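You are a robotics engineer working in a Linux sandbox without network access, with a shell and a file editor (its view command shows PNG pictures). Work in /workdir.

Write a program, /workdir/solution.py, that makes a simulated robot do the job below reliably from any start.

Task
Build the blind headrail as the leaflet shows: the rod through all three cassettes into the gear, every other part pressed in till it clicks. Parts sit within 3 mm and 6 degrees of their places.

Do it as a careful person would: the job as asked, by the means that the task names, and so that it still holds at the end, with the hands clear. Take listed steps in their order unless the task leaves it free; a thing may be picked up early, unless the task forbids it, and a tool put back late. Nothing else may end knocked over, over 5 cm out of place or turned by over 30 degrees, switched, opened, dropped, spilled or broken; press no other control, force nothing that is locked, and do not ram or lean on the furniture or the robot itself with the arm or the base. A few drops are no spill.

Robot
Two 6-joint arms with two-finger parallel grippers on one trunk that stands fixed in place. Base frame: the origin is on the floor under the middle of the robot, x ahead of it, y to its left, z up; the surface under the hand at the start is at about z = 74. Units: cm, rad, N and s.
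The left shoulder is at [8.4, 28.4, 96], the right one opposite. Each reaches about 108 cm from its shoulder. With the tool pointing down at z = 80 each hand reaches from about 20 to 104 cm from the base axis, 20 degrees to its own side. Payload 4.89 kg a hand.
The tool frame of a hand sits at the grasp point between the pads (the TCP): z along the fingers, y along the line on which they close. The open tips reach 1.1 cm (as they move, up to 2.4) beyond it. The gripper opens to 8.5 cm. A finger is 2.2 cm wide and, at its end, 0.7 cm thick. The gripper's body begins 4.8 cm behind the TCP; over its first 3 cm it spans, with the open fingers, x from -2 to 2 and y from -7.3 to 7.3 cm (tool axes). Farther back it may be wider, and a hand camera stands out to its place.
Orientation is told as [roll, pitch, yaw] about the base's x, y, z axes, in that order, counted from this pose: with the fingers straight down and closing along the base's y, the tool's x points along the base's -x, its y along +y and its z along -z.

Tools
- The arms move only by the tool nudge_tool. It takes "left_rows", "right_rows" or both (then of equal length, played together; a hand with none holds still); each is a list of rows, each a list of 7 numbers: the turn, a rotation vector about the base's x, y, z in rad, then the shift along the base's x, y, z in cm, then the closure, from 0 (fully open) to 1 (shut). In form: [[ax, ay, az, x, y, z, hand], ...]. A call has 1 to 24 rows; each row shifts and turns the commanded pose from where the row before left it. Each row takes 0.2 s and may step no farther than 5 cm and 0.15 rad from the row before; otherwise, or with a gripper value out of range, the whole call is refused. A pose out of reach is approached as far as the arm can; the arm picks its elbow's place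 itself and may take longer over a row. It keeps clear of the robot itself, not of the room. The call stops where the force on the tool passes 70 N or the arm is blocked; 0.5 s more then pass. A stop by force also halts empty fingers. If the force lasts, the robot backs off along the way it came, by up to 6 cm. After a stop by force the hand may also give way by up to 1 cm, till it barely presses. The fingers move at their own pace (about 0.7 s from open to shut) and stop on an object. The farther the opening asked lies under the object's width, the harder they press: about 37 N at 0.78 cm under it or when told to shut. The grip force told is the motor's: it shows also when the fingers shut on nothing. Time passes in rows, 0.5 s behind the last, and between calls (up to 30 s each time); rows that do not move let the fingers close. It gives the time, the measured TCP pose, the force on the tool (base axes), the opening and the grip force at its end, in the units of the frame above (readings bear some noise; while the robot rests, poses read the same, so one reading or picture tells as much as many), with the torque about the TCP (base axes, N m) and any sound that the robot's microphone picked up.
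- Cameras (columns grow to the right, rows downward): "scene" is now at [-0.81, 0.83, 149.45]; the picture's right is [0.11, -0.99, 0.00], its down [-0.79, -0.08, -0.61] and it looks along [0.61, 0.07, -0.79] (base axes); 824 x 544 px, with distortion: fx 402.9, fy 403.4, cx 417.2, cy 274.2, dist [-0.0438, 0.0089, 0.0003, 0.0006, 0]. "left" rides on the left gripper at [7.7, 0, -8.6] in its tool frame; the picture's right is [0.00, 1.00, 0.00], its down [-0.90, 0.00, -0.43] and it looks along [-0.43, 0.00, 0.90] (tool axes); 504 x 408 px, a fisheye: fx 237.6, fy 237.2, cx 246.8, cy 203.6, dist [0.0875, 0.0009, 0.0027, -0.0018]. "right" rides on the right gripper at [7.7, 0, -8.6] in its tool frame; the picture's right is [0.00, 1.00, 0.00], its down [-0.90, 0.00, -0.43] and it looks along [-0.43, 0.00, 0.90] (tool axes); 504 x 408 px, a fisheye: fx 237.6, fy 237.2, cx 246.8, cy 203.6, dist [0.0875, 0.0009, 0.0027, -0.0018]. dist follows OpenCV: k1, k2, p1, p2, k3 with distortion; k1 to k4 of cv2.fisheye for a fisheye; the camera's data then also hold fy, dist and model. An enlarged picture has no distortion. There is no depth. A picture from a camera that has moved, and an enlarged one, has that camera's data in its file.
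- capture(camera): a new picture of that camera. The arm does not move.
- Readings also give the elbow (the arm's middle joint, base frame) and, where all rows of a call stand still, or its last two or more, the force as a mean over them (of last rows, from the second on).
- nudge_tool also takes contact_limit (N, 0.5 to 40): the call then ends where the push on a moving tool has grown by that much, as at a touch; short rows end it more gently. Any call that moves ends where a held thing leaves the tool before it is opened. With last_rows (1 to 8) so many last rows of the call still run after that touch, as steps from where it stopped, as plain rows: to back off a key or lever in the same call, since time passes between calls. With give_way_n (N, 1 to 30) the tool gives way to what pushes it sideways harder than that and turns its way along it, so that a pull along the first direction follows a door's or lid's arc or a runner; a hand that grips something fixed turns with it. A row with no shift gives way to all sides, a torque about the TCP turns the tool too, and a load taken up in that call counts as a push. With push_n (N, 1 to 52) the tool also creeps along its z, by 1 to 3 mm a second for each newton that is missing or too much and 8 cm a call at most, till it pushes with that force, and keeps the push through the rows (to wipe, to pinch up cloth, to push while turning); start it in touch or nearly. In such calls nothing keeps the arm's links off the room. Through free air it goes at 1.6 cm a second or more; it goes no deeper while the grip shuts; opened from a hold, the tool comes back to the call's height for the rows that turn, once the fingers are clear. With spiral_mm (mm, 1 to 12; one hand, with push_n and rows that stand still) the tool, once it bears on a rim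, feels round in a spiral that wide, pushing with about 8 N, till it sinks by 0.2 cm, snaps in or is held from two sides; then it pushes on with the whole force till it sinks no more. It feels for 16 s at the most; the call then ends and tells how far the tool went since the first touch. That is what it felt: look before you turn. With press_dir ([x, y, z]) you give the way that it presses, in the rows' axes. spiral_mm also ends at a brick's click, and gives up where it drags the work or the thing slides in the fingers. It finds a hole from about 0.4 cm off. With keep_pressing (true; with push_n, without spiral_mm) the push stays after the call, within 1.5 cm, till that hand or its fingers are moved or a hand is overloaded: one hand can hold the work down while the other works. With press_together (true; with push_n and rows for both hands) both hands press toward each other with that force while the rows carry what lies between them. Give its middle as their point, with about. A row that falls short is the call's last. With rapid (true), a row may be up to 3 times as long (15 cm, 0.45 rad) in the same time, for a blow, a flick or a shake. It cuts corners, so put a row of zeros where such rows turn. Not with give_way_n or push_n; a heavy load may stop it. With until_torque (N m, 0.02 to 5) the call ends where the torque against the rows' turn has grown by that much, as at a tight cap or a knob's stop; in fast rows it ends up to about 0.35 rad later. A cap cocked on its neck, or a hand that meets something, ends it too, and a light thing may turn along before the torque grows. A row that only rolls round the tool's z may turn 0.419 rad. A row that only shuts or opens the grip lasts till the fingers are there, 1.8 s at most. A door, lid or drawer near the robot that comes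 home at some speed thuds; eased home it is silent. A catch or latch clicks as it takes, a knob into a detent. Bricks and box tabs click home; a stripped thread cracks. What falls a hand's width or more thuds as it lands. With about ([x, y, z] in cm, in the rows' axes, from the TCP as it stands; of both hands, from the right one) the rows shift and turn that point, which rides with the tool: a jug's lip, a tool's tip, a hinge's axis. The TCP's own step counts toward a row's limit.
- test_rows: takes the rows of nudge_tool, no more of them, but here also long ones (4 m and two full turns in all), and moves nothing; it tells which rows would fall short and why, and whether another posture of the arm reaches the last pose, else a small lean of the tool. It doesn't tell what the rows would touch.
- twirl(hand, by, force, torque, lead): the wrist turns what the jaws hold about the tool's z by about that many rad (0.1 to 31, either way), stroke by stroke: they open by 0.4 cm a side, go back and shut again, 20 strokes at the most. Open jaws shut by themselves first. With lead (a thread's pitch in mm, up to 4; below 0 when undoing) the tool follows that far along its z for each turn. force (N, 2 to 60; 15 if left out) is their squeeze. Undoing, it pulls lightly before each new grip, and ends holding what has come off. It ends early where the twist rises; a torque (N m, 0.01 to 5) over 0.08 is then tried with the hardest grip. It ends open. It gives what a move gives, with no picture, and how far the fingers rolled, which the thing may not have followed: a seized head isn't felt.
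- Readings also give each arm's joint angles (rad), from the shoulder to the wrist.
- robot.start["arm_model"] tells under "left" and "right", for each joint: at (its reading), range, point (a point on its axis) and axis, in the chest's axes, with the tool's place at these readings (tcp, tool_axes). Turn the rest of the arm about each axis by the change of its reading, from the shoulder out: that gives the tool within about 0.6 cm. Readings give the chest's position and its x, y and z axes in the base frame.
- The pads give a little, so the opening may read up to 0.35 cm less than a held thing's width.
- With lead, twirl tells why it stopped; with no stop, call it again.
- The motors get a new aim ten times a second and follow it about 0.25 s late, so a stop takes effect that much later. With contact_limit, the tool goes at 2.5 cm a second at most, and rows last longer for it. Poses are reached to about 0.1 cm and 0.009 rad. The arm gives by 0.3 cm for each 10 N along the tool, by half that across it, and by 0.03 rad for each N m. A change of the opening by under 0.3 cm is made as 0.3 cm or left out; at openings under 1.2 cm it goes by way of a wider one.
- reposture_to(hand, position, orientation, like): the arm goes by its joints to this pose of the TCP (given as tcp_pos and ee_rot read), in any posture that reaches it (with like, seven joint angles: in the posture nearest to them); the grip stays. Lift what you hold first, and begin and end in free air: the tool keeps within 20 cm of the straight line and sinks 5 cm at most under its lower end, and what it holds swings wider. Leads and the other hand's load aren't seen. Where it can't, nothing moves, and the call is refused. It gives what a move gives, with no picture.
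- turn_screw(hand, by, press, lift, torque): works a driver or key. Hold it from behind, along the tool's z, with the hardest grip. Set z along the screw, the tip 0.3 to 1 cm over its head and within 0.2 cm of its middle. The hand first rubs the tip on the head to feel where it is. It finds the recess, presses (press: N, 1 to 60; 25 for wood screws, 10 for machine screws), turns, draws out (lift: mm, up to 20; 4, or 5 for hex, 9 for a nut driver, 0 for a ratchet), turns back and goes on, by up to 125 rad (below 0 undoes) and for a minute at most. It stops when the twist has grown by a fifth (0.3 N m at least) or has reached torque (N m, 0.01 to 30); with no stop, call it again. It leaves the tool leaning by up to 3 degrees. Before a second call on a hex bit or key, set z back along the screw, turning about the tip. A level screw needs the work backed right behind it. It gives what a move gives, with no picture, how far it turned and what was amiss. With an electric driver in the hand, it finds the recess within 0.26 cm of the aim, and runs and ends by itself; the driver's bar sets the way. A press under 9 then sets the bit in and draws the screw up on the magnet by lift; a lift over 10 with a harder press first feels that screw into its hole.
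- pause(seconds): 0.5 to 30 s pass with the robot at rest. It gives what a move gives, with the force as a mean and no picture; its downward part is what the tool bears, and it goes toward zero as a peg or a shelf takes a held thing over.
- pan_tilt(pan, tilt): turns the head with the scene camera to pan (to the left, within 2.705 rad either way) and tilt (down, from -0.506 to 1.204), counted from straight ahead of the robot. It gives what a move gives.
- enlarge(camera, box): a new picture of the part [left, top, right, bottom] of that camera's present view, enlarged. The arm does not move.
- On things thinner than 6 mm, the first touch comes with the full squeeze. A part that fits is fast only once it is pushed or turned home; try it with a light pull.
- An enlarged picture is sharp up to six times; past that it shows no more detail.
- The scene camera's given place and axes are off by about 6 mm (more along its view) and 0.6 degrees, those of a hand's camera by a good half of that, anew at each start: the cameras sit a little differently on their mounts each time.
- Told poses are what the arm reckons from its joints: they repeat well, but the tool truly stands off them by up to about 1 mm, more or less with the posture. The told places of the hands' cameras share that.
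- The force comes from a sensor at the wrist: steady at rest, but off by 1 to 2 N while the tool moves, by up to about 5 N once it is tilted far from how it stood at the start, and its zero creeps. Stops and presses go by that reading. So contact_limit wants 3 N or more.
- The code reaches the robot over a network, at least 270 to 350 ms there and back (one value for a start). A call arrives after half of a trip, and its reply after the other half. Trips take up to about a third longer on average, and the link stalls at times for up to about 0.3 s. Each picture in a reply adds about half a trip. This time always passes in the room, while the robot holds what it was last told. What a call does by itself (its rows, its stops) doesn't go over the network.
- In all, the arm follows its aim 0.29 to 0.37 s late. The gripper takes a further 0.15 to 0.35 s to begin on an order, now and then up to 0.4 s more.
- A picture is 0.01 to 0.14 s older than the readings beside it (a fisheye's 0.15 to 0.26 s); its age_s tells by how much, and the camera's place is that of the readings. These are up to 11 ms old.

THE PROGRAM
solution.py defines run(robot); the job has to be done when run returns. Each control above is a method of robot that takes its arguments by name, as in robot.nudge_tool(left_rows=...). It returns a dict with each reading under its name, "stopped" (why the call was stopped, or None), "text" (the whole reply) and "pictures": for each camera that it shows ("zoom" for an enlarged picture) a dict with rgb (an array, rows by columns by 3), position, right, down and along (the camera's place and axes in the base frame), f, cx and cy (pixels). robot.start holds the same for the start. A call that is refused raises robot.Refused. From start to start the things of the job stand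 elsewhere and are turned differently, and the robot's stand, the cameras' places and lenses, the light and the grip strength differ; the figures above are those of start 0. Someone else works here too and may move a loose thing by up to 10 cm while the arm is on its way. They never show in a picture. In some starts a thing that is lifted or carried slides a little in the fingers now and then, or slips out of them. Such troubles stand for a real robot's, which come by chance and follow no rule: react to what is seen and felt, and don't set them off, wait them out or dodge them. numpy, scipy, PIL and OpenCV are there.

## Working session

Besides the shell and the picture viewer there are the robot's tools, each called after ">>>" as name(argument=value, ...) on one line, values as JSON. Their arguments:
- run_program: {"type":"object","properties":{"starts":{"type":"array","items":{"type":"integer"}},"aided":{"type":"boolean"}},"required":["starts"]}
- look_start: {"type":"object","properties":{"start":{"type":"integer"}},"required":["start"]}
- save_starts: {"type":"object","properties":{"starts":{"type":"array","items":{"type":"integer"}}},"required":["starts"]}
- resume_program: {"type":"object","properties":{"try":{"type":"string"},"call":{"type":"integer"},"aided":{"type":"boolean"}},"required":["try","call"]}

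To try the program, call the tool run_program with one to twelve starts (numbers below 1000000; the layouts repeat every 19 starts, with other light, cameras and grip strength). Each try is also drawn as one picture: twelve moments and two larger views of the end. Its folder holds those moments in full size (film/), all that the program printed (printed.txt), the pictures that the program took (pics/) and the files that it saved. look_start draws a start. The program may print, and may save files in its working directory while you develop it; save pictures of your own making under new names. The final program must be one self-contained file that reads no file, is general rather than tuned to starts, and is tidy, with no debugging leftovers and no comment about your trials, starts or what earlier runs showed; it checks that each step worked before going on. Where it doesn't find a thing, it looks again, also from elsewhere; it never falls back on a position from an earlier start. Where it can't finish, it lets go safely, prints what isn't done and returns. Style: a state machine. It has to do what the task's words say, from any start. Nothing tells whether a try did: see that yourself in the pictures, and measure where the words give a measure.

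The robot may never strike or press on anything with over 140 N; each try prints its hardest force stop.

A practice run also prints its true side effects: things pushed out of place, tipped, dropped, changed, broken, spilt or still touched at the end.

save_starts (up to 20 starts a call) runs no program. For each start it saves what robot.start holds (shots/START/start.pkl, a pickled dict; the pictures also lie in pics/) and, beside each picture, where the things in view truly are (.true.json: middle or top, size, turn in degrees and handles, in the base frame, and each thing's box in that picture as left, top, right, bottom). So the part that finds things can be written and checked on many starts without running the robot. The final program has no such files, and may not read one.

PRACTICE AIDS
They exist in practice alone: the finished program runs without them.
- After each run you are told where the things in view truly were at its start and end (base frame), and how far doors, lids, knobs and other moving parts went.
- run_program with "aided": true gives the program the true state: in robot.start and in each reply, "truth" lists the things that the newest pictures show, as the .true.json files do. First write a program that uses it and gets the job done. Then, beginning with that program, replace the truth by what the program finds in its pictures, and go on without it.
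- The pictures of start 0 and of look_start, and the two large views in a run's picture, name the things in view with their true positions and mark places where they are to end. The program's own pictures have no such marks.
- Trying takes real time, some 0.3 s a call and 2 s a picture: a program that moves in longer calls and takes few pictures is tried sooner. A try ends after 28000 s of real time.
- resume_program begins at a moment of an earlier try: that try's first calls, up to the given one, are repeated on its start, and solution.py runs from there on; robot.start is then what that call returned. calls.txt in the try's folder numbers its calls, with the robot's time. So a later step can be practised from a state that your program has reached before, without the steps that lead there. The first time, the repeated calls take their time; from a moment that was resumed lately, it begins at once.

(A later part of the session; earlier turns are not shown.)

```bash
cd /workdir && cat src/d_models.py src/e_hand.py; cat exp/drops.py; cat build.sh; cat tr.py
```

```text
# ----------------------------------------------------------------------------------------------
# The things of the job. The channel's frame: origin under its middle, x from the gear's end to
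# the plug's end, z up. A part's frame: origin in its middle, axes as when it is mounted.
# ----------------------------------------------------------------------------------------------

TABLE_HEIGHT, BOARD_THICKNESS = 74.0, 0.9
BOARD_HALF = np.array([43.0, 16.0])
ROD_RESTS = [((x - 0.5, -11.7, 0), (x + 0.5, -7.3, 1.2)) for x in (-15.0, 9.0)]
CHANNEL_HALF_LENGTH, CHANNEL_HALF_WIDTH = 18.0, 1.695
WALL_THICKNESS, WALL_TOP, FLOOR_TOP = 0.228, 3.15, 0.25
GEAR_SEAT, CASSETTE_SEATS, PLUG_SEAT, CLIP_SEATS = -17.75, (-11.2, 0.0, 11.2), 16.9, (-5.6, 5.6)
ROD_HALF_LENGTH, ROD_HALF_WIDTH, ROD_HEIGHT, ROD_ON_RESTS = 16.6, 0.25, 1.95, 1.4
LEAFLET_SIZE, LEAFLET_LEAN = (42.0, 29.7), 27.0
PLUG_CHAMFER = 0.13


def board_shape():
    """The frame of the board: origin on top of its middle, x along it."""
    shape = Shape(0.6)
    for rim in (0.0, 0.8):
        shape.rectangle((0, 0, 0), Z, (BOARD_HALF[0] - rim) * X, (BOARD_HALF[1] - rim) * Y)
    return shape


def leaflet_shape():
    """The frame of the leaflet: origin on the table under its lower edge, x to its back."""
    shape = Shape(1.0)
    lean = rot(Y, LEAFLET_LEAN)
    up = lean @ Z * LEAFLET_SIZE[1] / 2
    shape.rectangle(up, lean @ -X, LEAFLET_SIZE[0] / 2 * Y, up)
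    return shape


def channel_shape():
    shape = Shape(0.2)
    end, outer = CHANNEL_HALF_LENGTH, CHANNEL_HALF_WIDTH
    inner = outer - WALL_THICKNESS
    shape.box((-end, -outer, 0), (end, outer, FLOOR_TOP), edges=False)
    for side in (-1, 1):
        low, high = sorted((side * inner, side * outer))
        shape.box((-end, low, 0), (end, high, WALL_TOP), edges=False)
        for y in (low, high):
            for a, b in ((-end, -7.2), (-4.0, 4.0), (7.2, end)):
                shape.line((a, y, WALL_TOP), (b, y, WALL_TOP), Z)
            for x in (-end, end):
                shape.line((x, y, 0.5), (x, y, WALL_TOP - 0.2), np.sign(x) * X)
        for x in (-end, end):
            shape.add([(x, y, WALL_TOP) for y in np.linspace(low, high, 5)[1:-1]], Y, Z, Z)
        for seat, way, face in itertools.product(CLIP_SEATS, (-1, 1), (-1, 1)):
            at = (seat + way, (low + high) / 2 + face * WALL_THICKNESS / 2)
            shape.add([(*at, WALL_TOP - down) for down in (0.12, 0.24, 0.36)], Z, face * Y, face * Y)
        shape.line((side * end, -1.2, FLOOR_TOP), (side * end, 1.2, FLOOR_TOP), Z)
        shape.line((side * end, -1.5, 0), (side * end, 1.5, 0), side * X)
    for x in CASSETTE_SEATS:
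        shape.circle((x, 0, FLOOR_TOP), Z, 0.39, 24)
    return shape


def ribs_shape():
    """What only a close view shows of the channel: the ribs on its floor and the ends of the dark marks."""
    shape = Shape(0.25)
    middle = CHANNEL_HALF_WIDTH - WALL_THICKNESS / 2
    for way in (-1, 1):
        for seat, x in itertools.product(CASSETTE_SEATS, (2.86, 3.08)):
            shape.line((seat + way * x, -1.1, 0.65), (seat + way * x, 1.1, 0.65), Z)
        for seat, side in itertools.product(CLIP_SEATS, (-1, 1)):
            shape.add([(seat + way, side * middle + y, WALL_TOP + 0.03) for y in np.linspace(-0.06, 0.06, 4)], Y, Z, Z)
    return shape


def rod_shape():
    shape = Shape(0.3)
    half = np.array([ROD_HALF_LENGTH, ROD_HALF_WIDTH, ROD_HALF_WIDTH])
    shape.box(-half, half)
    for end in (-1, 1):
        ends = Shape(0.06)
        ends.rectangle(end * half * X, end * X, half * Y, half * Z)
        ends.samples[:, 9:12] = np.round(ends.samples[:, :3] / half * (0, 0.55, 0.55))
        shape.samples = np.vstack([shape.samples, ends.samples])
    return shape


def gear_shape():
    shape = Shape()
    shape.box((-0.25, -1.4, -2.3), (1.75, 1.4, 2.3))
    shape.box((-1.72, -1.68, -2.28), (-0.36, 1.68, 2.28), radius=0.3)
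    shape.circle((-1.78, 0, -0.6), -X, 1.1, 36)
    shape.rectangle((1.75, 0, -0.6), X, 0.5 * Y, 0.5 * Z)
    return shape


def cassette_shape():
    shape = Shape()
    shape.box((-2.6, -1.4, -2.1), (2.6, 1.4, 2.1))
    shape.rectangle((0, 0, 2.1), Z, 1.85 * X, 1.04 * Y)
    for end in (-1, 1):
        shape.rectangle((2.6 * end, 0, -0.4), end * X, 0.47 * Y, 0.47 * Z)
    return shape


def plug_shape():
    shape = Shape(0.15)
    shape.box((-0.9, -1.4, -2.2), (0.9, 1.4, 2.2), radius=0.08)
    return shape


def clip_shape():
    shape = Shape(0.15)
    shape.box((-1, -1.975, 0.6), (1, 1.975, 0.8), edges=False)
    shape.rectangle((0, 0, 0.79), Z, 0.97 * X, 1.915 * Y)
    for side in (-1, 1):
        low, high = sorted((side * 1.75, side * 1.96))
        shape.box((-1, low, -0.8), (1, high, 0.6), edges=False)
        shape.circle((0, 0.8 * side, 0.83), Z, 0.235, 14)
        shape.line((-1, 1.96 * side, -0.8), (1, 1.96 * side, -0.8), side * Y, -Z)
        shape.line((side, -1.7, 0.62), (side, 1.7, 0.62), side * X, -Z)
        for end in (-1, 1):
            shape.line((end, 1.96 * side, -0.8), (end, 1.96 * side, 0.6), side * Y, end * X)
            shape.line((end, 1.75 * side, -0.3), (end, 1.75 * side, 0.6), -side * Y, end * X)
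    return shape


@dataclass(eq=False)
class Kind:
    """A kind of part. ups: which way is up, in its own axes, where it lies on a level top."""
    name: str
    shape: Shape
    half: np.ndarray
    colour: str
    ups: tuple
    seat_height: float
    two_way: bool = True
    grip_width: float = 2.8
    grip_depth: float = 1.05
    grip_shift: float = 0.0
    entry_shift: float = 0.0
    tight: bool = False
    max_lean: float = 4.0
    press_opening: float = 0.0

    @property
    def box(self):
        return -self.half, self.half

    def drop(self, R):
        """How far its lowest point is under its middle, when it is turned by R."""
        return -min((corners(box) @ R[2]).min() for box in self.shape.solid)

    def twins(self, T):
        """The poses that can't be told from T."""
        return [T, T @ pose(rot(Z, 180))] if self.two_way else [T]


GEAR = Kind("gear", gear_shape(), np.array([1.77, 1.68, 2.3]), "dark",
            (rot(Z, 7.6) @ Y, rot(Z, -7.6) @ -Y, Z, -Z, X, -X), 2.55,
            two_way=False, grip_shift=1.1, entry_shift=-0.25, max_lean=15.0)
CASSETTE = Kind("cassette", cassette_shape(), np.array([2.6, 1.4, 2.1]), "blue", (Y, Z, -Z, X), 2.35,
                press_opening=2.0)
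PLUG = Kind("plug", plug_shape(), np.array([0.9, 1.4, 2.2]), "red", (X, Y, Z), 2.45,
            entry_shift=0.08, tight=True, max_lean=15.0)
CLIP = Kind("clip", clip_shape(), np.array([1.0, 1.975, 0.8]), "grey", (Z, -Z, X, Y), 2.55,
            grip_width=3.95, grip_depth=1.2)
KINDS = (GEAR, CASSETTE, PLUG, CLIP)
BOARD, LEAFLET, CHANNEL, RIBS, ROD = board_shape(), leaflet_shape(), channel_shape(), ribs_shape(), rod_shape()



# ----------------------------------------------------------------------------------------------
# The hand and the arm: what room they take and which poses they reach.
# ----------------------------------------------------------------------------------------------

DOWN = np.diag([-1.0, 1.0, -1.0])
FULL_OPENING, SQUEEZE = 8.5, 0.85
PAD_HALF_WIDTH, PAD_THICKNESS, PAD_LENGTH = 1.1, 0.66, 3.75


def tip_reach(opening):
    """How far the fingertips stand beyond the TCP."""
    return float(np.sqrt(5.715 ** 2 - (opening / 2 - 0.6) ** 2) - 3.28)


def finger_boxes(opening):
    """Pads, their backings and the links, as boxes in the tool frame."""
    tip, y = tip_reach(opening), opening / 2
    one_side = [((-PAD_HALF_WIDTH, y, tip - PAD_LENGTH), (PAD_HALF_WIDTH, y + PAD_THICKNESS, tip)),
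                ((-0.8, y + 0.5, tip - 4.2), (0.8, y + 1.3, tip - 0.65)),
                ((-1.8, y, tip - 6.0), (1.8, y + 3.0, tip - 3.9))]
    return one_side + [((a[0], -b[1], a[2]), (b[0], -a[1], b[2])) for a, b in one_side]


def hand_blind(opening):
    """Boxes in the tool frame that cover what the hand hides from its own camera."""
    boxes = finger_boxes(opening) + [((-2.1, -7.5, -9.0), (2.1, 7.5, -4.5))]
    return [(np.subtract(low, 0.12), np.add(high, 0.12)) for low, high in boxes]


def spheres_in(box, spacing, radius):
    axes = [np.linspace(a, b, int(np.ceil((b - a) / spacing)) + 1) for a, b in zip(*box)]
    points = np.array(list(itertools.product(*axes)))
    return np.column_stack([points, np.full(len(points), radius)])


@functools.lru_cache(maxsize=None)
def hand_spheres(opening):
    """Spheres (x, y, z, r) in the tool frame that cover the hand, with room to spare."""
    parts = [spheres_in(box, (0.7, 0.8, 1.5)[k % 3], (0.0, 0.05, 0.5)[k % 3])
             for k, box in enumerate(finger_boxes(opening))]
    parts += [spheres_in(((-0.6, -5.9, -7.5), (0.6, 5.9, -6.2)), 1.5, 2.0),
              spheres_in(((0, 0, -14.0), (0, 0, -10.5)), 1.5, 4.8),
              spheres_in(((-4.6, -0.8, -11.4), (-4.6, 0.8, -9.1)), 1.2, 1.9),
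              spheres_in(((5.0, 0, -11.5), (6.5, 0, -11.5)), 1.5, 1.8),
              np.array([[8.2, 0, -10.0, 2.9]])]
    return np.vstack(parts)


def placed(T, spheres):
    return np.column_stack([apply(T, spheres[:, :3]), spheres[:, 3]])


@dataclass
class Obstacle:
    pose: np.ndarray
    box: tuple
    margin: float = 0.0


def clearance(spheres, obstacles, enough=3.0):
    """The least gap between spheres and obstacles, up to enough."""
    middle = spheres[:, :3].mean(0)
    extent = (np.linalg.norm(spheres[:, :3] - middle, axis=1) + spheres[:, 3]).max()
    gap = enough
    for o in obstacles:
        if box_distance(middle, o.pose, o.box) - extent - o.margin < gap:
            gaps = box_distance(spheres[:, :3], o.pose, o.box) - spheres[:, 3]
            gap = min(gap, gaps.min() - o.margin)
    return gap


def tool_rotation(yaw, lean=0.0):
    """Fingers down, turned by yaw; lean (degrees) tips the hand toward its camera's side."""
    return rot(Z, yaw) @ rot(Y, -lean) @ DOWN


def between(A, B, long_way=False, shift=2.0, turn=0.1):
    """Poses from A (left out) to B: the lean and the turn about the vertical change evenly."""
    leans, yaws = [], []
    for T in (A, B):
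        lean = aligning(-Z, T[:3, 2])
        leans.append(rotvec(lean))
        yaws.append(heading(-(lean.T @ T[:3, 0])))
    spin = (yaws[1] - yaws[0] + 180) % 360 - 180
    if long_way:
        spin -= np.copysign(360, spin)
    amount = np.hypot(np.radians(spin), np.linalg.norm(leans[1] - leans[0]))
    n = int(max(np.linalg.norm(B[:3, 3] - A[:3, 3]) / shift, amount / turn)) + 1
    return [pose(cv2.Rodrigues(leans[0] + t * (leans[1] - leans[0]))[0]
                 @ tool_rotation(yaws[0] + t * spin), A[:3, 3] + t * (B[:3, 3] - A[:3, 3]))
            for t in np.arange(1, n + 1) / n]


class Linkage:
    """Closed-form kinematics of an arm in the posture (elbow up) that it starts in."""

    def __init__(self, model, chest):
        point, axis = np.array(model["point"]) + chest, np.array(model["axis"])
        tcp, side = np.array(model["tcp"]) + chest, axis[1]
        self.base = np.array([*point[0, :2], point[1, 2]])
        wrist = point[5] + axis[5] * ((point[6] - point[5]) @ axis[5])
        self.offset = (wrist - self.base) @ side
        self.upper, self.fore = (np.linalg.norm(np.cross(point[j] - point[i], side))
                                 for i, j in ((1, 3), (3, 4)))
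        self.link = np.linalg.norm(wrist - point[5])
        self.tool = np.linalg.norm(tcp - wrist)
        self.roll_limit = np.degrees(min(np.abs(model["range"][6]))) - 3

    def covers(self, places):
        """Whether the hand can work from above at places on the table."""
        return np.linalg.norm((places - self.base)[..., :2], axis=-1) < self.upper + self.fore + self.link - 5

    def posture(self, T):
        """The wrist's roll (degrees) and spheres round forearm and wrist; None if out of reach."""
        z = T[:3, 2]
        wrist = T[:3, 3] - self.tool * z
        flat = (wrist - self.base)[:2]
        if np.linalg.norm(flat) < 24 or np.linalg.norm((wrist - self.base * (1, -1, 1))[:2]) < 32:
            return None
        pan = heading(flat) - np.degrees(np.arcsin(self.offset / np.linalg.norm(flat)))
        out, side = rot(Z, pan)[:, :2].T
        link = unit(np.cross(z, side))
        knuckle = wrist - self.link * link
        u, v = (knuckle - self.base) @ out, knuckle[2] - self.base[2]
        span = np.hypot(u, v)
        roll = np.degrees(np.arctan2(np.cross(-link, T[:3, 0]) @ z, -link @ T[:3, 0]))
        if (not 23 < span < self.upper + self.fore - 1.5 or abs(z @ side) > 0.93
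                or abs(roll) > self.roll_limit or link @ out < 0.3):
            return None
        rise = np.arctan2(v, u) + np.arccos((self.upper ** 2 + span ** 2 - self.fore ** 2)
                                            / (2 * self.upper * span))
        elbow = self.base + self.upper * (np.cos(rise) * out + np.sin(rise) * Z)
        forearm_end = knuckle - self.offset * side
        inward = np.sign(self.offset) * side
        bones = [(elbow, forearm_end, 9), (forearm_end - 2 * inward, knuckle, 5),
                 (knuckle - 2 * link, wrist, 4), (wrist - 3 * z, wrist + 7 * z, 4)]
        points = np.vstack([np.linspace(a, b, n) for a, b, n in bones])
        return roll, np.column_stack([points, np.full(len(points), 5.8)])


def PATCH(R):
    """dev only: lets things fall on the channel on purpose"""
    rng=np.random.default_rng(int(abs(np.sum(R.start['pictures']['scene']['position']))*1000)+SEED);done=set()
    import sys
    mh,mr,pr=Job.measure_hold,Job.measure_rod,Job.pick_rod
    def drop(job,T):
        arm=job.arm
        for up in np.arange(0,5,.5):
            if arm.room(shifted(T,up*Z),job.obstacles(arm))>.3: break
        if not arm.travel(shifted(T,up*Z),job.obstacles(arm)): return
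        arm.set_opening(arm.opening+1.3);raise Trouble('TEST DROP')
    def hold(job):
        if sys._getframe(1).f_code.co_name=='insert' and len(job.steps) not in done:
            done.add(len(job.steps))
            if rng.random()<P_DROP:
                T=job.arm.aim@job.hold;C=job.bench.channel
                T=shifted(turned(turned(T,Z,rng.uniform(-50,50)*(rng.random()<.6)),C[:3,1],rng.uniform(-25,25)),C[:3,:3]@[rng.uniform(-5,5),rng.uniform(-2.2,2.2),rng.uniform(-2,0)])
                drop(job,T@inv(job.hold))
        return mh(job)
    phase=rng.integers(4);count=[0]
    def rod(job,*a):
        count[0]+=1
        if 'rod' not in done and count[0]==phase and phase in (1,2):
            done.add('rod');drop(job,turned(shifted(job.arm.aim,[rng.uniform(-2,2)*(phase==1),0,0]),Z,rng.uniform(-10,10)*(phase==1)))
        return mr(job,*a)
    def pick(job):
        r=pr(job)
        if 'rod' not in done and phase in (0,3):
            done.add('rod');s=rng.uniform(0,.9) if phase else rng.uniform(0,.15)
            drop(job,turned(shifted(job.taken_at,6.5*Z+s*(job.arm.aim-job.taken_at)[:3,3]*(1,1,0)),Z,rng.uniform(-15,15)))
        return r
    Job.measure_hold,Job.measure_rod,Job.pick_rod=hold,rod,pick
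#!/bin/bash
# build.sh            : final file
# build.sh dev [RESUME-expr] [STOP-expr] : dev build with logger, traces and checkpoints
cd /workdir
if [ "$1" = dev ]; then { cat src/[a-y]_*.py exp/logger.py exp/full.py; [ -n "$4" ] && cat $4; echo "$5"; echo "RESUME=${2:-None}"; echo "STOP=${3:-None}"; } > solution.py
elif [ -n "$1" ]; then cat src/[a-y]_*.py exp/logger.py $1 > solution.py; else cat src/[a-z]_*.py > solution.py; fi
python3 -m py_compile solution.py
# dev: load traces.  tr(run) -> list of (n,name,args,result,truth) with views rebuilt
exec(open('/workdir/dev.py').read())
import pickle as _pk
class Logged: pass
exec(open('/workdir/exp/thaw.py').read())
def picfile(run,n):
    d='/workdir/runs/%s'%run
    if run not in _PICS:
        ns=[int(l.split(']')[0][4:]) for l in open(d+'/out.txt') if l.startswith('   [') and '] enlarge' in l]
        fs=sorted(glob.glob(d+'/pics/*zoom.png'),key=lambda f:int(os.path.basename(f).split('_')[0]))
        _PICS[run]=dict(zip(ns[::-1],fs[::-1]))
    return _PICS[run][n]
_PICS={}
def loader(run):
    def load(o):
        _,n,told,P,f,c,bl,tool=o
        pic=dict(rgb=cv2.imread(picfile(run,n))[...,::-1].copy(),right=told[:3,0],down=told[:3,1],along=told[:3,2],position=told[:3,3],f=f,cx=c[0]+.5,cy=c[1]+.5)
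        v=View(pic,np.eye(4),bl);v.pose=P;v.tool=tool;v.n=n;return v
    return load
def raw(run,name='trace.pkl'):
    f=open('/workdir/runs/%s/%s'%(run,name),'rb')
    while True:
        try: yield _pk.load(f)
        except (EOFError,_pk.UnpicklingError): return
def tr(run,name=None,n=None):
    for k,nm,a,r,t in raw(run):
        if (name is None or nm==name) and (n is None or k==n):
            yield k,nm,_thaw(a,{},None,loader(run)),_thaw(r,{},None,loader(run)),t
def ck(run,n,state=None):
    for k,s,j in raw(run,'ck.pkl'):
        if k==n and state in (None,s): return _thaw(j,{},None,loader(run))
def bright(rgb,g=0.7): return ((np.asarray(rgb,np.float32)/255)**g*255).astype(np.uint8)
def zoomed(v,s,poses,size=600,half=3.,g=.55):
    uv=v.project(poses[0][:3,3]).astype(int);h=int(half*v.scale(poses[0][:3,3]));z=size/(2*h)
    im=cv2.resize(cv2.getRectSubPix(bright(v.rgb,g),(2*h,2*h),tuple(map(float,uv))),(size,size),interpolation=cv2.INTER_CUBIC)
    for T,c in zip(poses,((0,255,0),(255,255,0),(0,255,255))):
        for u in v.edges(s,T)[1]: cv2.circle(im,tuple(int(16*c) for c in ((u-uv)*z+size/2-.5)),18,c,-1,cv2.LINE_AA,4)
    return im
def kind_of(s): return min(KINDS,key=lambda k:abs(np.subtract(k.shape.solid[0],s.solid[0])).sum())

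def nopics(o):
    class V: rgb=None
    return V
def ck0(run,n,state=None):
    for k,s,j in raw(run,'ck.pkl'):
        if k==n and state in (None,s): return _thaw(j,{},None,nopics)
def cks(run,state):
    return [_thaw(j,{},None,nopics) for k,s,j in raw(run,'ck.pkl') if s==state]
```

```bash
cd /workdir && sed -n 262,293p src/j_job.py; cat ed.py; cat exp/full.py; grep -v '^   \[' runs/025_start111/out.txt | cut -c1-170 | tail -50
```

```text
        """Looks at a part from several sides till it is clear how it lies. False if it isn't there.

        doubt: how much farther than usual it may be from its place."""
        bench, kind, place = self.bench, part.kind, part.place
        level = part.pose[:3, 2] if abs(part.up @ Z) < 0.5 else part.pose[:3, 0]
        yaws = sorted(((heading(level) + a + 180) % 360 - 180 for a in (45, 135, 225, 315)), key=abs)
        sights = [(yaw, 20, 19) for yaw in yaws] + [(yaw, 0, 22) for yaw in yaws + [0]]
        if kind is PLUG or doubt:
            sights.insert(0 if doubt else 1, (0, -25, 18))
        possible = functools.partial(bench.could_rest, part)
        views, poses, best, fit = [], [], None, 0.0
        for arm, (yaw, lean, away) in itertools.product(self.nearest_arms(place), sights):
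            if not any(self.peer_at(arm, place, yaw, lean, away + more) for more in (0, 5)):
                continue
            views.append(arm.look(place + corners(cube(np.linalg.norm(kind.half) + 0.3 + doubt))))
            views[-1].blinds += bench.blinds()
            poses += [at_depth(views, kind.shape, T) for T in poses[:4]]
            for tumbled in (False, True):
                seeds = (tumbled_poses(kind, place, bench.board) if tumbled
                         else resting_poses(kind, kind.ups, place, bench.board))
                poses += find_near(views[-1], kind, seeds, LOOSE, 2.25 + doubt, 20 if tumbled else 6, possible)[:4]
                poses = [refine(views, kind.shape, T, LOOSE, (0.3, 0.2, 0.12, 0.08)) for T in poses]
                poses = sorted(filter(possible, poses), key=lambda T: -merit(views, kind.shape, T))
                fit = support(views, kind.shape, poses[0]) if poses else 0.0
                if fit > 0.7:
                    break
            if fit > 0.5:
                best, sureness = way_up(views, kind, poses[0])
                place = best[:3, 3]
                if sureness > 20 and len(views) >= (2 if fit > 0.7 else 3) or len(views) == 5:
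                    break
            elif len(views) >= (3 if poses else 2):
def sub(f,a,b,n=1):
    f='/workdir/src/'+f;s=open(f).read();assert s.count(a)>=1,(f,a);assert n==0 or s.count(a)==1,('many',a);open(f,'w').write(s.replace(a,b))
def block(f,start,end,new):
    f='/workdir/src/'+f;s=open(f).read();assert s.count(start)==1,start;a=s.index(start);b=s.index(end,a+1) if end else len(s);open(f,'w').write(s[:a]+new+s[b:])
# dev harness: traces, checkpoints
_SHARED={'GEAR':GEAR,'CASSETTE':CASSETTE,'PLUG':PLUG,'CLIP':CLIP,'ROD':ROD,'CHANNEL':CHANNEL,'BOARD':BOARD,'LEAFLET':LEAFLET,**{k.name:k.shape for k in KINDS}}
_CLS={c.__name__:c for c in (Job,Arm,Head,Bench,Part,Grasp,Shape,Linkage)}
class _Tag(np.ndarray): pass
def _freeze(o,memo):
    if isinstance(o,_Tag) and o.dtype==np.uint8 and o.ndim==3 and hasattr(o,'n'): return ('@rgb',o.n)
    for k,v in _SHARED.items():
        if o is v: return ('@shared',k)
    if isinstance(o,Logged): return ('@robot',)
    if isinstance(o,View): return ('@view',getattr(o,'n',None),o.told,o.pose,o.f,o.centre,[(T,[np.array(b) for b in bx]) for T,bx in o.blinds],getattr(o,'tool',None))
    if type(o).__name__ in _CLS:
        if id(o) in memo: return ('@ref',id(o))
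        memo.add(id(o));return ('@obj',type(o).__name__,id(o),{k:_freeze(v,memo) for k,v in o.__dict__.items()})
    if isinstance(o,(list,tuple)): return ('@seq',isinstance(o,list),[_freeze(v,memo) for v in o])
    if isinstance(o,dict): return {k:(np.zeros(np.shape(v)[:2]+(0,)) if k=='rgb' else _freeze(v,memo)) for k,v in o.items()}
    if isinstance(o,enum.Enum): return o.name
    return o
def _thaw(o,memo,robot,load=None):
    t=lambda v:_thaw(v,memo,robot,load)
    if isinstance(o,dict): return {k:t(v) for k,v in o.items()}
    if isinstance(o,tuple):
        if o[0]=='@shared': return _SHARED[o[1]]
        if o[0]=='@robot': return robot
        if o[0]=='@ref': return memo[o[1]]
        if o[0]=='@view': return load(o)
        if o[0]=='@rgb': return load((0,o[1],np.eye(4),np.eye(4),1,(0,0),[],None)).rgb
        if o[0]=='@seq': return (list if o[1] else tuple)(t(v) for v in o[2])
        x=memo[o[2]]=object.__new__(_CLS[o[1]]);x.__dict__.update(t(o[3]));return x
    return o
def _pp(T):
    return 'None' if T is None else '%s x%s z%s'%(np.round(T[:3,3],2),np.round(T[:3,0],2),np.round(T[:3,2],2))
PATCH=None
def _load(run,o):
    import glob,os
    _,n,told,P,f,c,bl,tool=o;d='/workdir/runs/'+run
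    ns=[int(l.split(']')[0][4:]) for l in open(d+'/out.txt') if l.startswith('   [') and '] enlarge' in l]
    fs=sorted(glob.glob(d+'/pics/*zoom.png'),key=lambda f:int(os.path.basename(f).split('_')[0]))
    v=View(dict(rgb=cv2.imread(dict(zip(ns[::-1],fs[::-1]))[n])[...,::-1].copy(),right=told[:3,0],down=told[:3,1],along=told[:3,2],position=told[:3,3],f=f,cx=c[0]+.5,cy=c[1]+.5),np.eye(4),bl);v.pose=P;v.n=n;v.rgb.n=n;return v
def run(robot,resume=None):
    resume=RESUME
    ck=None
    if resume:
        f=open('/workdir/runs/%s/ck.pkl'%resume[0],'rb')
        while ck is None or ck[0]!=resume[1]: ck=_pk.load(f)
    R=Logged(robot,resume[1] if resume else 0)
    trace=open('trace.pkl','wb');cks=open('ck.pkl','wb');G=globals()
    init=View.__init__
    def vinit(s,picture,*a,**k): init(s,picture,*a,**k);s.n=picture.get('n');s.rgb=s.rgb.view(_Tag);s.rgb.n=s.n
    View.__init__=vinit
    def near(T,name):
        c=[t for t in R.truth if name in t['name']]
        if not c or T is None: return ''
        t=min(c,key=lambda t:np.linalg.norm(T[:3,3]-t['centre']));return 'TRUE d=%s yaw %s tilt %s'%(np.round(T[:3,3]-t['centre'],2),t['yaw'],t['tilt'])
    def nm(shape): return next((k.name for k in KINDS if k.shape is shape),'rod' if shape is ROD else 'channel')
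    depth=[0]
    def wrap(name,say):
        f=G[name]
        def g(*a,**k):
            fa=_freeze(a if name!='find_near' else a[:2]+(a[2][:1],)+a[3:6],set()) if not depth[0] else None
            depth[0]+=1;t0=_time.process_time()
            try: r=f(*a,**k)
            finally: depth[0]-=1
            if not depth[0]:
                _pk.dump((R.n,name,fa,_freeze(r,set()),R.truth),trace);trace.flush()
                log('  >',name,'%.1fs'%(_time.process_time()-t0),say(r,*a))
            return r
        G[name]=g
    wrap('find_held',lambda r,v,s,T:'%s sup %.2f moved %s %.1fdeg %s'%(nm(s),support([v],s,r),np.round(v.tool[:3,:3].T@(r-T)[:3,3],2),turn_between(r,T),near(r,nm(s))))
    wrap('find_again',lambda r,v,s,T,*a:'%s sup %.2f moved %s %.1fdeg %s'%(nm(s),support([v],s,r),np.round((r-T)[:3,3],2),turn_between(r,T),near(r,nm(s))))
    wrap('find_rail',lambda r,v,s,T:'None' if r is None else 'yaw %.2f sup %.2f marks %.2f moved %s %.2fdeg %s'%(heading(r[:3,0]),support([v],s,r),support([v],s.crosswise(),r),np.round((r-T)[:3,3],2),heading(r[:3,0])-heading(T[:3,0]),near(shifted(r,1.7*Z),'channel')))
    wrap('find_near',lambda r,v,k,*a:'%s %d %s'%(k.name,len(a[0]),[round(support([v],k.shape,T),2) for T in r[:4]]))
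    wrap('way_up',lambda r,V,k,T:'%s sure %.0f sup %.2f %s %s'%(k.name,r[1],support(V,k.shape,r[0]),_pp(r[0]),near(r[0],k.name)))
    wrap('find_parts',lambda r,*a:[(p.kind.name,round(p.score,2),near(p.pose,p.kind.name)[5:28]) for p in r[:10]])
    wrap('place_rod',lambda r,V,*a:'None' if r is None else '%s sup %.2f %s'%(_pp(r),support(V,ROD,r),near(r,'rod')))
    wrap('changes',lambda r,*a:[list(np.round(p[:2],1)) for p in r[:6]].__repr__().replace('np.float64',''))
    wrap('find_rod',lambda r,*a:near(r,'rod'))
    wrap('find_held_rod',lambda r,o,s,T:'None' if r is None else 'sup %.2f %.2f moved %s %s %s'%(support([o],ROD,r),support([s],ROD,r),np.round((r-T)[:3,3],2),np.round(np.degrees(rotvec(r@inv(T))),2),near(r,'rod')))
    wrap('slide_rod',lambda r,V,T,*a:'%s %s'%(np.round((r-T)[:3,3],2),near(r,'rod')))
    wrap('floor_darkness',lambda r,*a:r)
    wrap('adjust',lambda r,V,th,*a:'yaw %.2f cor %s %s sup %s %s'%(heading(r[1][-1][:3,0]),r[0][:3,3],np.degrees(rotvec(r[0])),[round(support([v],th[-1][0],r[1][-1]),2) for v in V],near(shifted(r[1][-1],1.7*Z),'channel')))
    t00=_time.time()
    def state_wrap(st):
        f=getattr(Job,st.name.lower())
        def g(job):
            _pk.dump((R.n,st.name,_freeze(job,set())),cks);cks.flush()
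            log('==',st.name,'call',R.n,'t',R.time,'real %d'%(_time.time()-t00),name_of(job.steps[0][0]) if job.steps else '',_pp(job.part.pose) if job.part else '')
            if STOP and STOP(job,st): return State.DONE
            r=f(job)
            return r
        setattr(Job,st.name.lower(),g)
    ms=Job.measure_seating
    def ms2(job):
        r=ms(job);c=[t for t in R.truth if 'channel' in t['name']];p=[t for t in R.truth if job.part.kind.name in t['name']]
        tr=''
        if c and p:
            C=pose(rot(Z,c[0]['yaw']),np.subtract(c[0]['centre'],(0,0,1.7)));q=[apply(inv(C@job.seat()[0]),t['centre']) for t in p];k=int(np.argmin(np.linalg.norm(q,axis=1)));tr='%s tilt %s'%(np.round(q[k],2),p[k]['tilt'])
        log('  > seating',np.round(r[:3,3],2),np.round(np.degrees(rotvec(r)),1),'clicked',job.arm.clicked,'TRUE',tr);return r
    Job.measure_seating=ms2
    for st in State:
        if st is not State.DONE: state_wrap(st)
    if PATCH: PATCH(R)
    if ck:
        job=_thaw(ck[2],{},R,lambda o:_load(resume[0],o));job.run(State[ck[1]])
    else: Job(R).run()
    log('END real %d'%(_time.time()-t00),'t',R.time,'calls',R.n)
  > find_near 0.2s clip 90 [0.93, 0.93, 0.65, 0.53]
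  > way_up 0.0s clip sure inf sup 0.80 [49.22 36.07 75.71] x[0.79 0.61 0.01] z[-0.01 -0.    1.  ] TRUE d=[-0.08  0.07  0.01] yaw 36.0 tilt 0
== PICK call 1277 t 2334.7 real 2605 clip [49.22 36.07 75.71] x[0.79 0.61 0.01] z[-0.01 -0.    1.  ]
  > find_again 0.0s clip sup 0.84 moved [-0.07 -0.   -0.11] 0.5deg TRUE d=[-0.15  0.06 -0.1 ] yaw 36.0 tilt 0
== INSERT call 1286 t 2350.9 real 2618 clip [49.17 36.08 75.68] x[0.8  0.61 0.  ] z[-0. -0.  1.]
PRINT INSERT: TEST DROP
== RECOVER call 1292 t 2363.6 real 2633 clip [49.17 36.08 75.68] x[0.8  0.61 0.  ] z[-0. -0.  1.]
== SURVEY call 1296 t 2371.1 real 2637 clip [49.17 36.08 75.68] x[0.8  0.61 0.  ] z[-0. -0.  1.]
  > changes 0.3s [[(57.3), (-0.8)], [(46.8), (33.7)], [(46.7), (37.3)]]
  > find_parts 5.0s []
== CHOOSE call 1305 t 2375.6 real 2652 clip [49.17 36.08 75.68] x[0.8  0.61 0.  ] z[-0. -0.  1.]
== FOLLOW_LEAD call 1305 t 2375.6 real 2652 clip [49.17 36.08 75.68] x[0.8  0.61 0.  ] z[-0. -0.  1.]
  > find_near 0.2s clip 90 [0.56, 0.54, 0.56, 0.4]
  > find_near 15.1s clip 9216 [0.72, 0.71, 0.64, 0.72]
  > way_up 0.0s clip sure inf sup 0.72 [56.52  2.29 81.26] x[-1.   -0.    0.07] z[-0.01  1.   -0.08] TRUE d=[0.32 3.39 4.06] yaw 79.0 tilt 108
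  > find_near 0.2s clip 90 [0.41, 0.0, 0.17]
  > find_near 14.5s clip 9216 [0.61, 0.53, 0.56, 0.47]
  > find_near 0.1s clip 90 [0.23]
  > find_near 14.1s clip 9216 [0.68, 0.7, 0.61, 0.56]
  > way_up 0.0s clip sure inf sup 0.63 [56.47 -1.17 77.28] x[-0.17 -0.99  0.02] z[-0.9   0.14 -0.41] TRUE d=[ 0.27 -0.07  0.08] yaw 79.0 tilt 108
== CHOOSE call 1314 t 2429.5 real 2736 clip [49.17 36.08 75.68] x[0.8  0.61 0.  ] z[-0. -0.  1.]
== PICK call 1314 t 2429.5 real 2736 clip [56.47 -1.17 77.28] x[-0.17 -0.99  0.02] z[-0.9   0.14 -0.41]
  > find_again 0.0s clip sup 0.73 moved [-0.   -0.04 -0.  ] 3.3deg TRUE d=[ 0.27 -0.11  0.07] yaw 79.0 tilt 108
== SET_DOWN call 1322 t 2473.1 real 2781 clip [56.47 -1.21 77.27] x[-0.22 -0.97  0.03] z[-0.89  0.19 -0.4 ]
  > find_held 0.1s clip sup 0.57 moved [0.18 0.14 0.03] 2.9deg TRUE d=[ 0.05 -0.12 -0.21] yaw 120.0 tilt 97
== CHOOSE call 1330 t 2487.5 real 2794 clip [67.56  1.11 76.87] x[ 0.5  -0.87  0.  ] z[-0.87 -0.5   0.  ]
== PICK call 1330 t 2487.5 real 2794 clip [67.56  1.11 76.87] x[ 0.5  -0.87  0.  ] z[-0.87 -0.5   0.  ]
  > find_again 0.0s clip sup 0.80 moved [0.08 0.35 0.02] 2.5deg TRUE d=[-0.05  0.06 -0.01] yaw 120.0 tilt 92
== SET_DOWN call 1340 t 2510.9 real 2811 clip [67.62  1.47 76.87] x[ 0.55 -0.84  0.  ] z[-0.84 -0.55 -0.  ]
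  > find_held 0.1s clip sup 0.78 moved [-0.   -0.02 -0.  ] 0.1deg TRUE d=[-0.11  0.06  0.  ] yaw -180.0 tilt 3
== CHOOSE call 1348 t 2526.8 real 2827 clip [67.49  1.13 75.7 ] x[1. 0. 0.] z[0. 0. 1.]
== PICK call 1348 t 2526.8 real 2827 clip [67.49  1.13 75.7 ] x[1. 0. 0.] z[0. 0. 1.]
  > find_again 0.0s clip sup 0.89 moved [ 0.08  0.12 -0.08] 2.1deg TRUE d=[ 0.06  0.15 -0.08] yaw -180.0 tilt 0
== INSERT call 1356 t 2544.1 real 2840 clip [67.58  1.26 75.68] x[1.   0.03 0.  ] z[-0.  0.  1.]
  > find_held 0.2s clip sup 0.85 moved [-0.03 -0.07 -0.01] 0.1deg TRUE d=[-0.06  0.12 -0.  ] yaw -90.0 tilt 0
  > find_rail 0.3s sup 0.79 marks 0.75 moved [ 0.43  0.   -0.01] -0.61deg TRUE d=[-0.18  0.09 -0.01] yaw -91.0 tilt 0
  > find_held 0.2s clip sup 0.79 moved [-0.01  0.01  0.01] 0.0deg TRUE d=[-0.09  0.12 -0.06] yaw -89.0 tilt 0
  > find_rail 0.3s sup 0.83 marks 0.78 moved [ 0.01 -0.01 -0.02] -0.08deg TRUE d=[-0.17  0.08 -0.02] yaw -91.0 tilt 0
== LOWER call 1366 t 2560.4 real 2861 clip [57.01 -1.38 79.74] x[-0.03  1.    0.01] z[-0.   -0.01  1.  ]
== PRESS call 1369 t 2567.9 real 2868 clip [57.02 -1.44 77.58] x[-0.01  1.   -0.  ] z[-0.  0.  1.]
  > find_rail 0.3s sup 0.84 marks 0.74 moved [ 0.04 -0.03  0.01] 0.00deg TRUE d=[-0.14  0.06  0.  ] yaw -91.0 tilt 0
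  > find_held 0.2s clip sup 0.88 moved [-0.03 -0.   -0.03] 0.3deg TRUE d=[-0.06  0.03 -0.11] yaw -90.0 tilt 0
  > seating [ 0.03 -0.    0.03] [-0.1  0.1  0.2] clicked False TRUE [-0.    0.1   0.15] tilt 0
  > find_rail 0.3s sup 0.84 marks 0.74 moved [-0.01  0.03 -0.01] -0.00deg TRUE d=[-0.14  0.09 -0.01] yaw -91.0 tilt 0
  > find_held 0.2s clip sup 0.85 moved [ 0.01 -0.01  0.01] 0.3deg TRUE d=[-0.07  0.1  -0.07] yaw -90.0 tilt 0
  > seating [-0.01 -0.01 -0.01] [-0.   0.2  0.2] clicked True TRUE [-0.    0.1   0.05] tilt 0
== CHECK call 1384 t 2590.7 real 2895  
PRINT Clicked in, but not seen in the last picture: a plug.
PRINT The headrail is built.
END real 2899 t 2596.9 calls 1387
```

```bash
cd /workdir && cat src/c_view.py | sed -n 1,280p
```

```text
# ----------------------------------------------------------------------------------------------
# Pictures, and fitting a shape's edges to them.
# ----------------------------------------------------------------------------------------------

DIRECTIONS = 8


def camera_pose(picture):
    axes = np.column_stack([picture[k] for k in ("right", "down", "along")])
    return pose(Rotation.from_matrix(axes).as_matrix(), picture["position"])


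def sample(image, uv):
    uv = uv.astype(np.float32)
    flat = uv.reshape(-1, uv.shape[-2], 2)
    values = cv2.remap(image, flat[..., 0], flat[..., 1], cv2.INTER_LINEAR)
    return values.reshape(uv.shape[:-1] + image.shape[2:])


def smoothed(rgb):
    return cv2.GaussianBlur(rgb.astype(np.float32), (0, 0), 1.1)


class View:
    """An enlarged (pinhole) picture. blinds are (pose, boxes) of things that hide others."""

    def __init__(self, picture, correction, blinds=()):
        self.rgb = np.asarray(picture["rgb"])[..., :3]
        self.told = camera_pose(picture)
        self.pose = self.told @ correction
        self.f = picture["f"]
        self.centre = np.array([picture["cx"], picture["cy"]]) - 0.5
        self.size = np.array(self.rgb.shape[1::-1])
        self.blinds = list(blinds)
        self.smooth = smoothed(self.rgb)
        level = np.sqrt(cv2.GaussianBlur(self.smooth.mean(2), (0, 0), 8) + 10)[..., None]
        self.gradient = [cv2.Sobel(self.smooth, cv2.CV_32F, *d) / level for d in ((1, 0), (0, 1))]
        self.noise = max(float(np.median(np.linalg.norm(self.gradient[0], axis=2))), 0.35)
        self.maps = {}

    @property
    def eye(self):
        return self.pose[:3, 3]

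    def project(self, points, camera=None):
        q = apply(inv(self.pose if camera is None else camera), points)
        return self.centre + self.f * q[..., :2] / np.maximum(q[..., 2:], 1e-3)

    def rays(self, uv):
        xy = (np.asarray(uv, float) - self.centre) / self.f
        return np.concatenate([xy, np.ones_like(xy[..., :1])], -1) @ self.pose[:3, :3].T

    def on_plane(self, uv, z):
        rays = self.rays(uv)
        return self.eye + rays * ((z - self.eye[2]) / rays[..., 2:])

    def scale(self, point):
        """Pixels per cm at a point."""
        return self.f / max((point - self.eye) @ self.pose[:3, 2], 1.0)

    def shows(self, points, border=3):
        uv = self.project(points)
        free = ((uv > border) & (uv < self.size - 1 - border)).all(-1)
        for T, boxes in self.blinds:
            free &= ~hidden_by(apply(inv(T), self.eye), apply(inv(T), points), boxes, 0.0)
        return free

    def edges(self, shape, T, border=3):
        """The visible edge points of a shape: own coordinates, pixels and normals in the picture."""
        points, tangents = shape.seen_from(apply(inv(T), self.eye))
        free = self.shows(apply(T, points), border)
        points, tangents = points[free], tangents[free]
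        uv = self.project(apply(T, points))
        along = unit(self.project(apply(T, points + 0.02 * tangents)) - uv)
        return points, uv, along[:, ::-1] * (1, -1)

    def contrast(self, uv, normals, offsets):
        """How strong an edge of the right direction is, in units of the noise, beside each point."""
        along = normals[:, ::-1] * (1, -1)
        line = uv[:, None] + offsets[None, :, None] * normals[:, None]
        gx, gy = (sum(sample(g, line + step * along[:, None]) for step in (-2.5, 0, 2.5))
                  for g in self.gradient)
        right, wrong = (np.linalg.norm(gx * d[:, None, :1] + gy * d[:, None, 1:], axis=2)
                        for d in (normals, along))
        return np.maximum(right - 1.5 * np.maximum(wrong - 3 * self.noise, 0), 0) / (3 * self.noise)

    def edge_maps(self, shrink):
        """For each of the edge directions, a smaller picture of where such an edge is near."""
        if shrink not in self.maps:
            small = cv2.GaussianBlur(self.rgb.astype(np.float32), (0, 0), 0.8 * shrink)
            small = np.sqrt(cv2.resize(small, None, fx=1 / shrink, fy=1 / shrink) + 10)
            gx, gy = (cv2.Sobel(small, cv2.CV_32F, *d) for d in ((1, 0), (0, 1)))
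            across = [np.linalg.norm(float(np.cos(a)) * gx + float(np.sin(a)) * gy, axis=2)
                      for a in np.arange(DIRECTIONS) * np.pi / DIRECTIONS]
            noise = max(float(np.median(across[0])), 0.1)
            disc = cv2.getStructuringElement(cv2.MORPH_ELLIPSE, (3, 3))
            maps = []
            for k, c in enumerate(across):
                pure = (c ** 2 / (c ** 2 + across[k - DIRECTIONS // 2] ** 2 + 1e-9)) ** 4
                sharp = np.maximum(c - 0.8 * cv2.GaussianBlur(c, (0, 0), 3), 0) / noise
                maps.append(cv2.GaussianBlur(cv2.dilate(evidence(sharp) * pure, disc), (0, 0), 0.8))
            self.maps[shrink] = np.pad(maps, ((0, 0), (0, 1), (0, 1)), constant_values=0.2)
        return self.maps[shrink]

    def colours(self):
        """Pictures of how strongly each point has a colour, against the picture's usual tint."""
        logs = np.log(self.smooth + 8)
        logs -= np.median((logs - logs.mean(2, keepdims=True))[::4, ::4], axis=(0, 1))
        r, g, b = np.moveaxis(logs, 2, 0)
        yellow = 2 * g - r - b
        return {"blue": np.minimum(b - r - 0.1, 1.5 * (b - g)),
                "red": r - np.maximum(g, b) - np.maximum(g - b, 0),
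                "brass": np.minimum(yellow - cv2.blur(yellow, (31, 31)) + 0.2, g - b - 0.05)}


@dataclass
class Matches:
    """Edge points of a shape, and the lines on which a view shows them."""
    view: View
    points: np.ndarray
    uv: np.ndarray
    normals: np.ndarray
    weights: np.ndarray

    def misses(self, T, camera=None):
        return ((self.view.project(apply(T, self.points), camera) - self.uv) * self.normals).sum(1)


def evidence(contrast):
    """From 0 for noise to 1 for a clear edge."""
    return contrast ** 2 / (contrast ** 2 + 9.0)


def match(view, shape, T, reach):
    """Finds for each edge point the best edge within reach (cm)."""
    points, uv, normals = view.edges(shape, T)
    if len(points) < 4:
        return None
    half = int(np.clip(reach * view.scale(apply(T, points.mean(0))), 2, 30)) + 1
    offsets = np.arange(-half, half + 1.0)
    contrast = view.contrast(uv, normals, offsets)
    inner = contrast[:, 1:-1]
    peaks = (inner >= contrast[:, :-2]) & (inner > contrast[:, 2:])
    merit = peaks * evidence(inner) * inner ** 0.2 * np.exp(-0.9 * (offsets[1:-1] / half) ** 2)
    rows, best = np.arange(len(uv)), merit.argmax(1)
    a, b, c = (contrast[rows, best + k] for k in range(3))
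    found = offsets[best + 1] + np.clip((a - c) / np.minimum(2 * (a - 2 * b + c), -1e-6), -0.5, 0.5)
    return Matches(view, points, uv + found[:, None] * normals, normals,
                   evidence(b) * peaks[rows, best])


def refine(views, shape, T, spread, reaches=(0.4, 0.25, 0.15, 0.08), frame=None):
    """Fits a pose. spread: how far it may go along (cm) and about (rad) the axes of frame."""
    axes = np.eye(3) if frame is None else frame[:3, :3]
    spread = np.asarray(spread, float)

    def moved(v):
        v = v * spread
        return pose(cv2.Rodrigues(axes @ v[3:])[0] @ T[:3, :3], T[:3, 3] + axes @ v[:3])

    v = np.zeros(6)
    for reach in reaches:
        found = [m for m in (match(view, shape, moved(v), reach) for view in views) if m]
        if not found:
            break
        soft = np.concatenate([np.full(len(m.uv), max(0.7, reach * m.view.scale(T[:3, 3]) / 4))
                               for m in found])
        weights = np.concatenate([m.weights for m in found]) / soft ** 2 / 4

        def misses(v):
            at = moved(v)
            return np.concatenate([m.misses(at) for m in found])

        now = misses(v)
        slope = np.column_stack([(misses(v + 1e-2 * e) - now) / 1e-2 for e in np.eye(6)])
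        step = np.zeros(6)
        for _ in range(4):
            w = weights / (1 + ((now + slope @ step) / soft) ** 2) ** 2
            step = -np.linalg.solve((slope.T * w) @ slope + np.eye(6), (slope.T * w) @ now + v)
        v = v + step
    return moved(v)


def edge_evidence(views, shape, T):
    """For each visible edge point of the shape, how clearly the views show an edge there."""
    values = [np.zeros(0)]
    for view in views:
        points, uv, normals = view.edges(shape, T)
        if len(uv) >= 4:
            step = max(1.0, 0.03 * view.scale(apply(T, points.mean(0))))
            contrast = view.contrast(uv, normals, step * np.array([-1.0, 0, 1, -2, 2, -4, 4]))
            on, near, beside = contrast[:, :3].max(1), contrast[:, 3:5].max(1), contrast[:, 5:].min(1)
            values.append(evidence(np.maximum(on - beside, 0)) * (on >= 0.7 * near))
    return np.concatenate(values)


def support(views, shape, T):
    """The share of the shape's visible edge points that lie on an edge in the views."""
    values = edge_evidence(views, shape, T)
    return float(values.sum() / (len(values) + 10))


def merit(views, shape, T):
    """How much of the views a pose explains, less what it claims in vain."""
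    return float((edge_evidence(views, shape, T) - 0.4).sum())


def grid(centre, half, step):
    """Level points round a centre, up to half (one value, or one for x and one for y) away."""
    xs, ys = (np.arange(-round(h / step), round(h / step) + 1) * step for h in np.broadcast_to(half, 2))
    return np.array([(x, y, 0) for x in xs for y in ys]) + centre


def search(view, shape, seeds, shifts, step):
    """Tries each seed pose at each shift (step cm apart). Gives (score, pose) a seed, best first."""
    scale = view.scale(view.on_plane(view.size / 2, seeds[0][2, 3]))
    shrink = int(np.clip(round(scale * step / 2.2), 1, 8))
    maps = view.edge_maps(shrink)
    limit = np.array(maps.shape[:0:-1]) - 1
    to_camera = inv(view.pose)
    moves = (shifts @ to_camera[:3, :3].T).astype(np.float32)
    beyond = np.abs(shifts).max() * scale
    found = []
    for T in seeds:
        points, _, normals = view.edges(shape, T, -beyond)
        every = len(points) // 100 + 1
        points, normals = points[::every], normals[::every]
        bins = np.rint(np.arctan2(normals[:, 1], normals[:, 0]) * DIRECTIONS / np.pi).astype(int)
        q = apply(to_camera @ T, points).astype(np.float32)
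        gain = np.float32(view.f / shrink) / np.maximum(moves[:, 2:] + q[:, 2], 1)
        u, v = (np.clip((moves[:, k:k + 1] + q[:, k]) * gain + np.float32((view.centre[k] + 0.5) / shrink + 1),
                        0, limit[k] + 1).astype(np.int32) - 1 for k in (0, 1))
        scores = maps[bins % DIRECTIONS, v, u].sum(1) / (len(points) + 5)
        found.append((float(scores.max()), shifted(T, shifts[scores.argmax()])))
    return sorted(found, key=lambda item: -item[0])


def adjust(views, things, spread, reaches):
    """Fits a camera's error together with the poses of things: (shape, pose, spread) each.

    Gives the camera's correction and the poses; the views are corrected too."""
    first = inv(views[0].told) @ views[0].pose
    scale = np.concatenate([spread] + [s for _, _, s in things])

    def unpack(v):
        steps = [twist(step) for step in (v * scale).reshape(-1, 6)]
        return first @ steps[0], [T @ step for (_, T, _), step in zip(things, steps[1:])]

    v = np.zeros(len(scale))
    for reach, slack in reaches:
        correction, poses = unpack(v)
        found = []
        for view, (k, (shape, _, _)) in itertools.product(views, enumerate(things)):
            view.pose, T = view.told @ correction, poses[k]
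            if slack:
                shifts = grid(np.zeros(3), slack, reach)
                T = refine([view], shape, search(view, shape, [T], shifts, reach)[0][1],
                           [0.3, 0.3, 0.3, 0.01, 0.01, 0.01], (reach, reach))
            found += [(k, m) for m in [match(view, shape, T, reach)] if m]

        def misses(v):
            correction, poses = unpack(v)
            return np.concatenate([m.misses(poses[k], m.view.told @ correction) * np.sqrt(m.weights)
                                   for k, m in found] + [v, v])

        v = least_squares(misses, v, loss="soft_l1", max_nfev=30).x
    correction, poses = unpack(v)
    for view in views:
        view.pose = view.told @ correction
    return correction, poses
```

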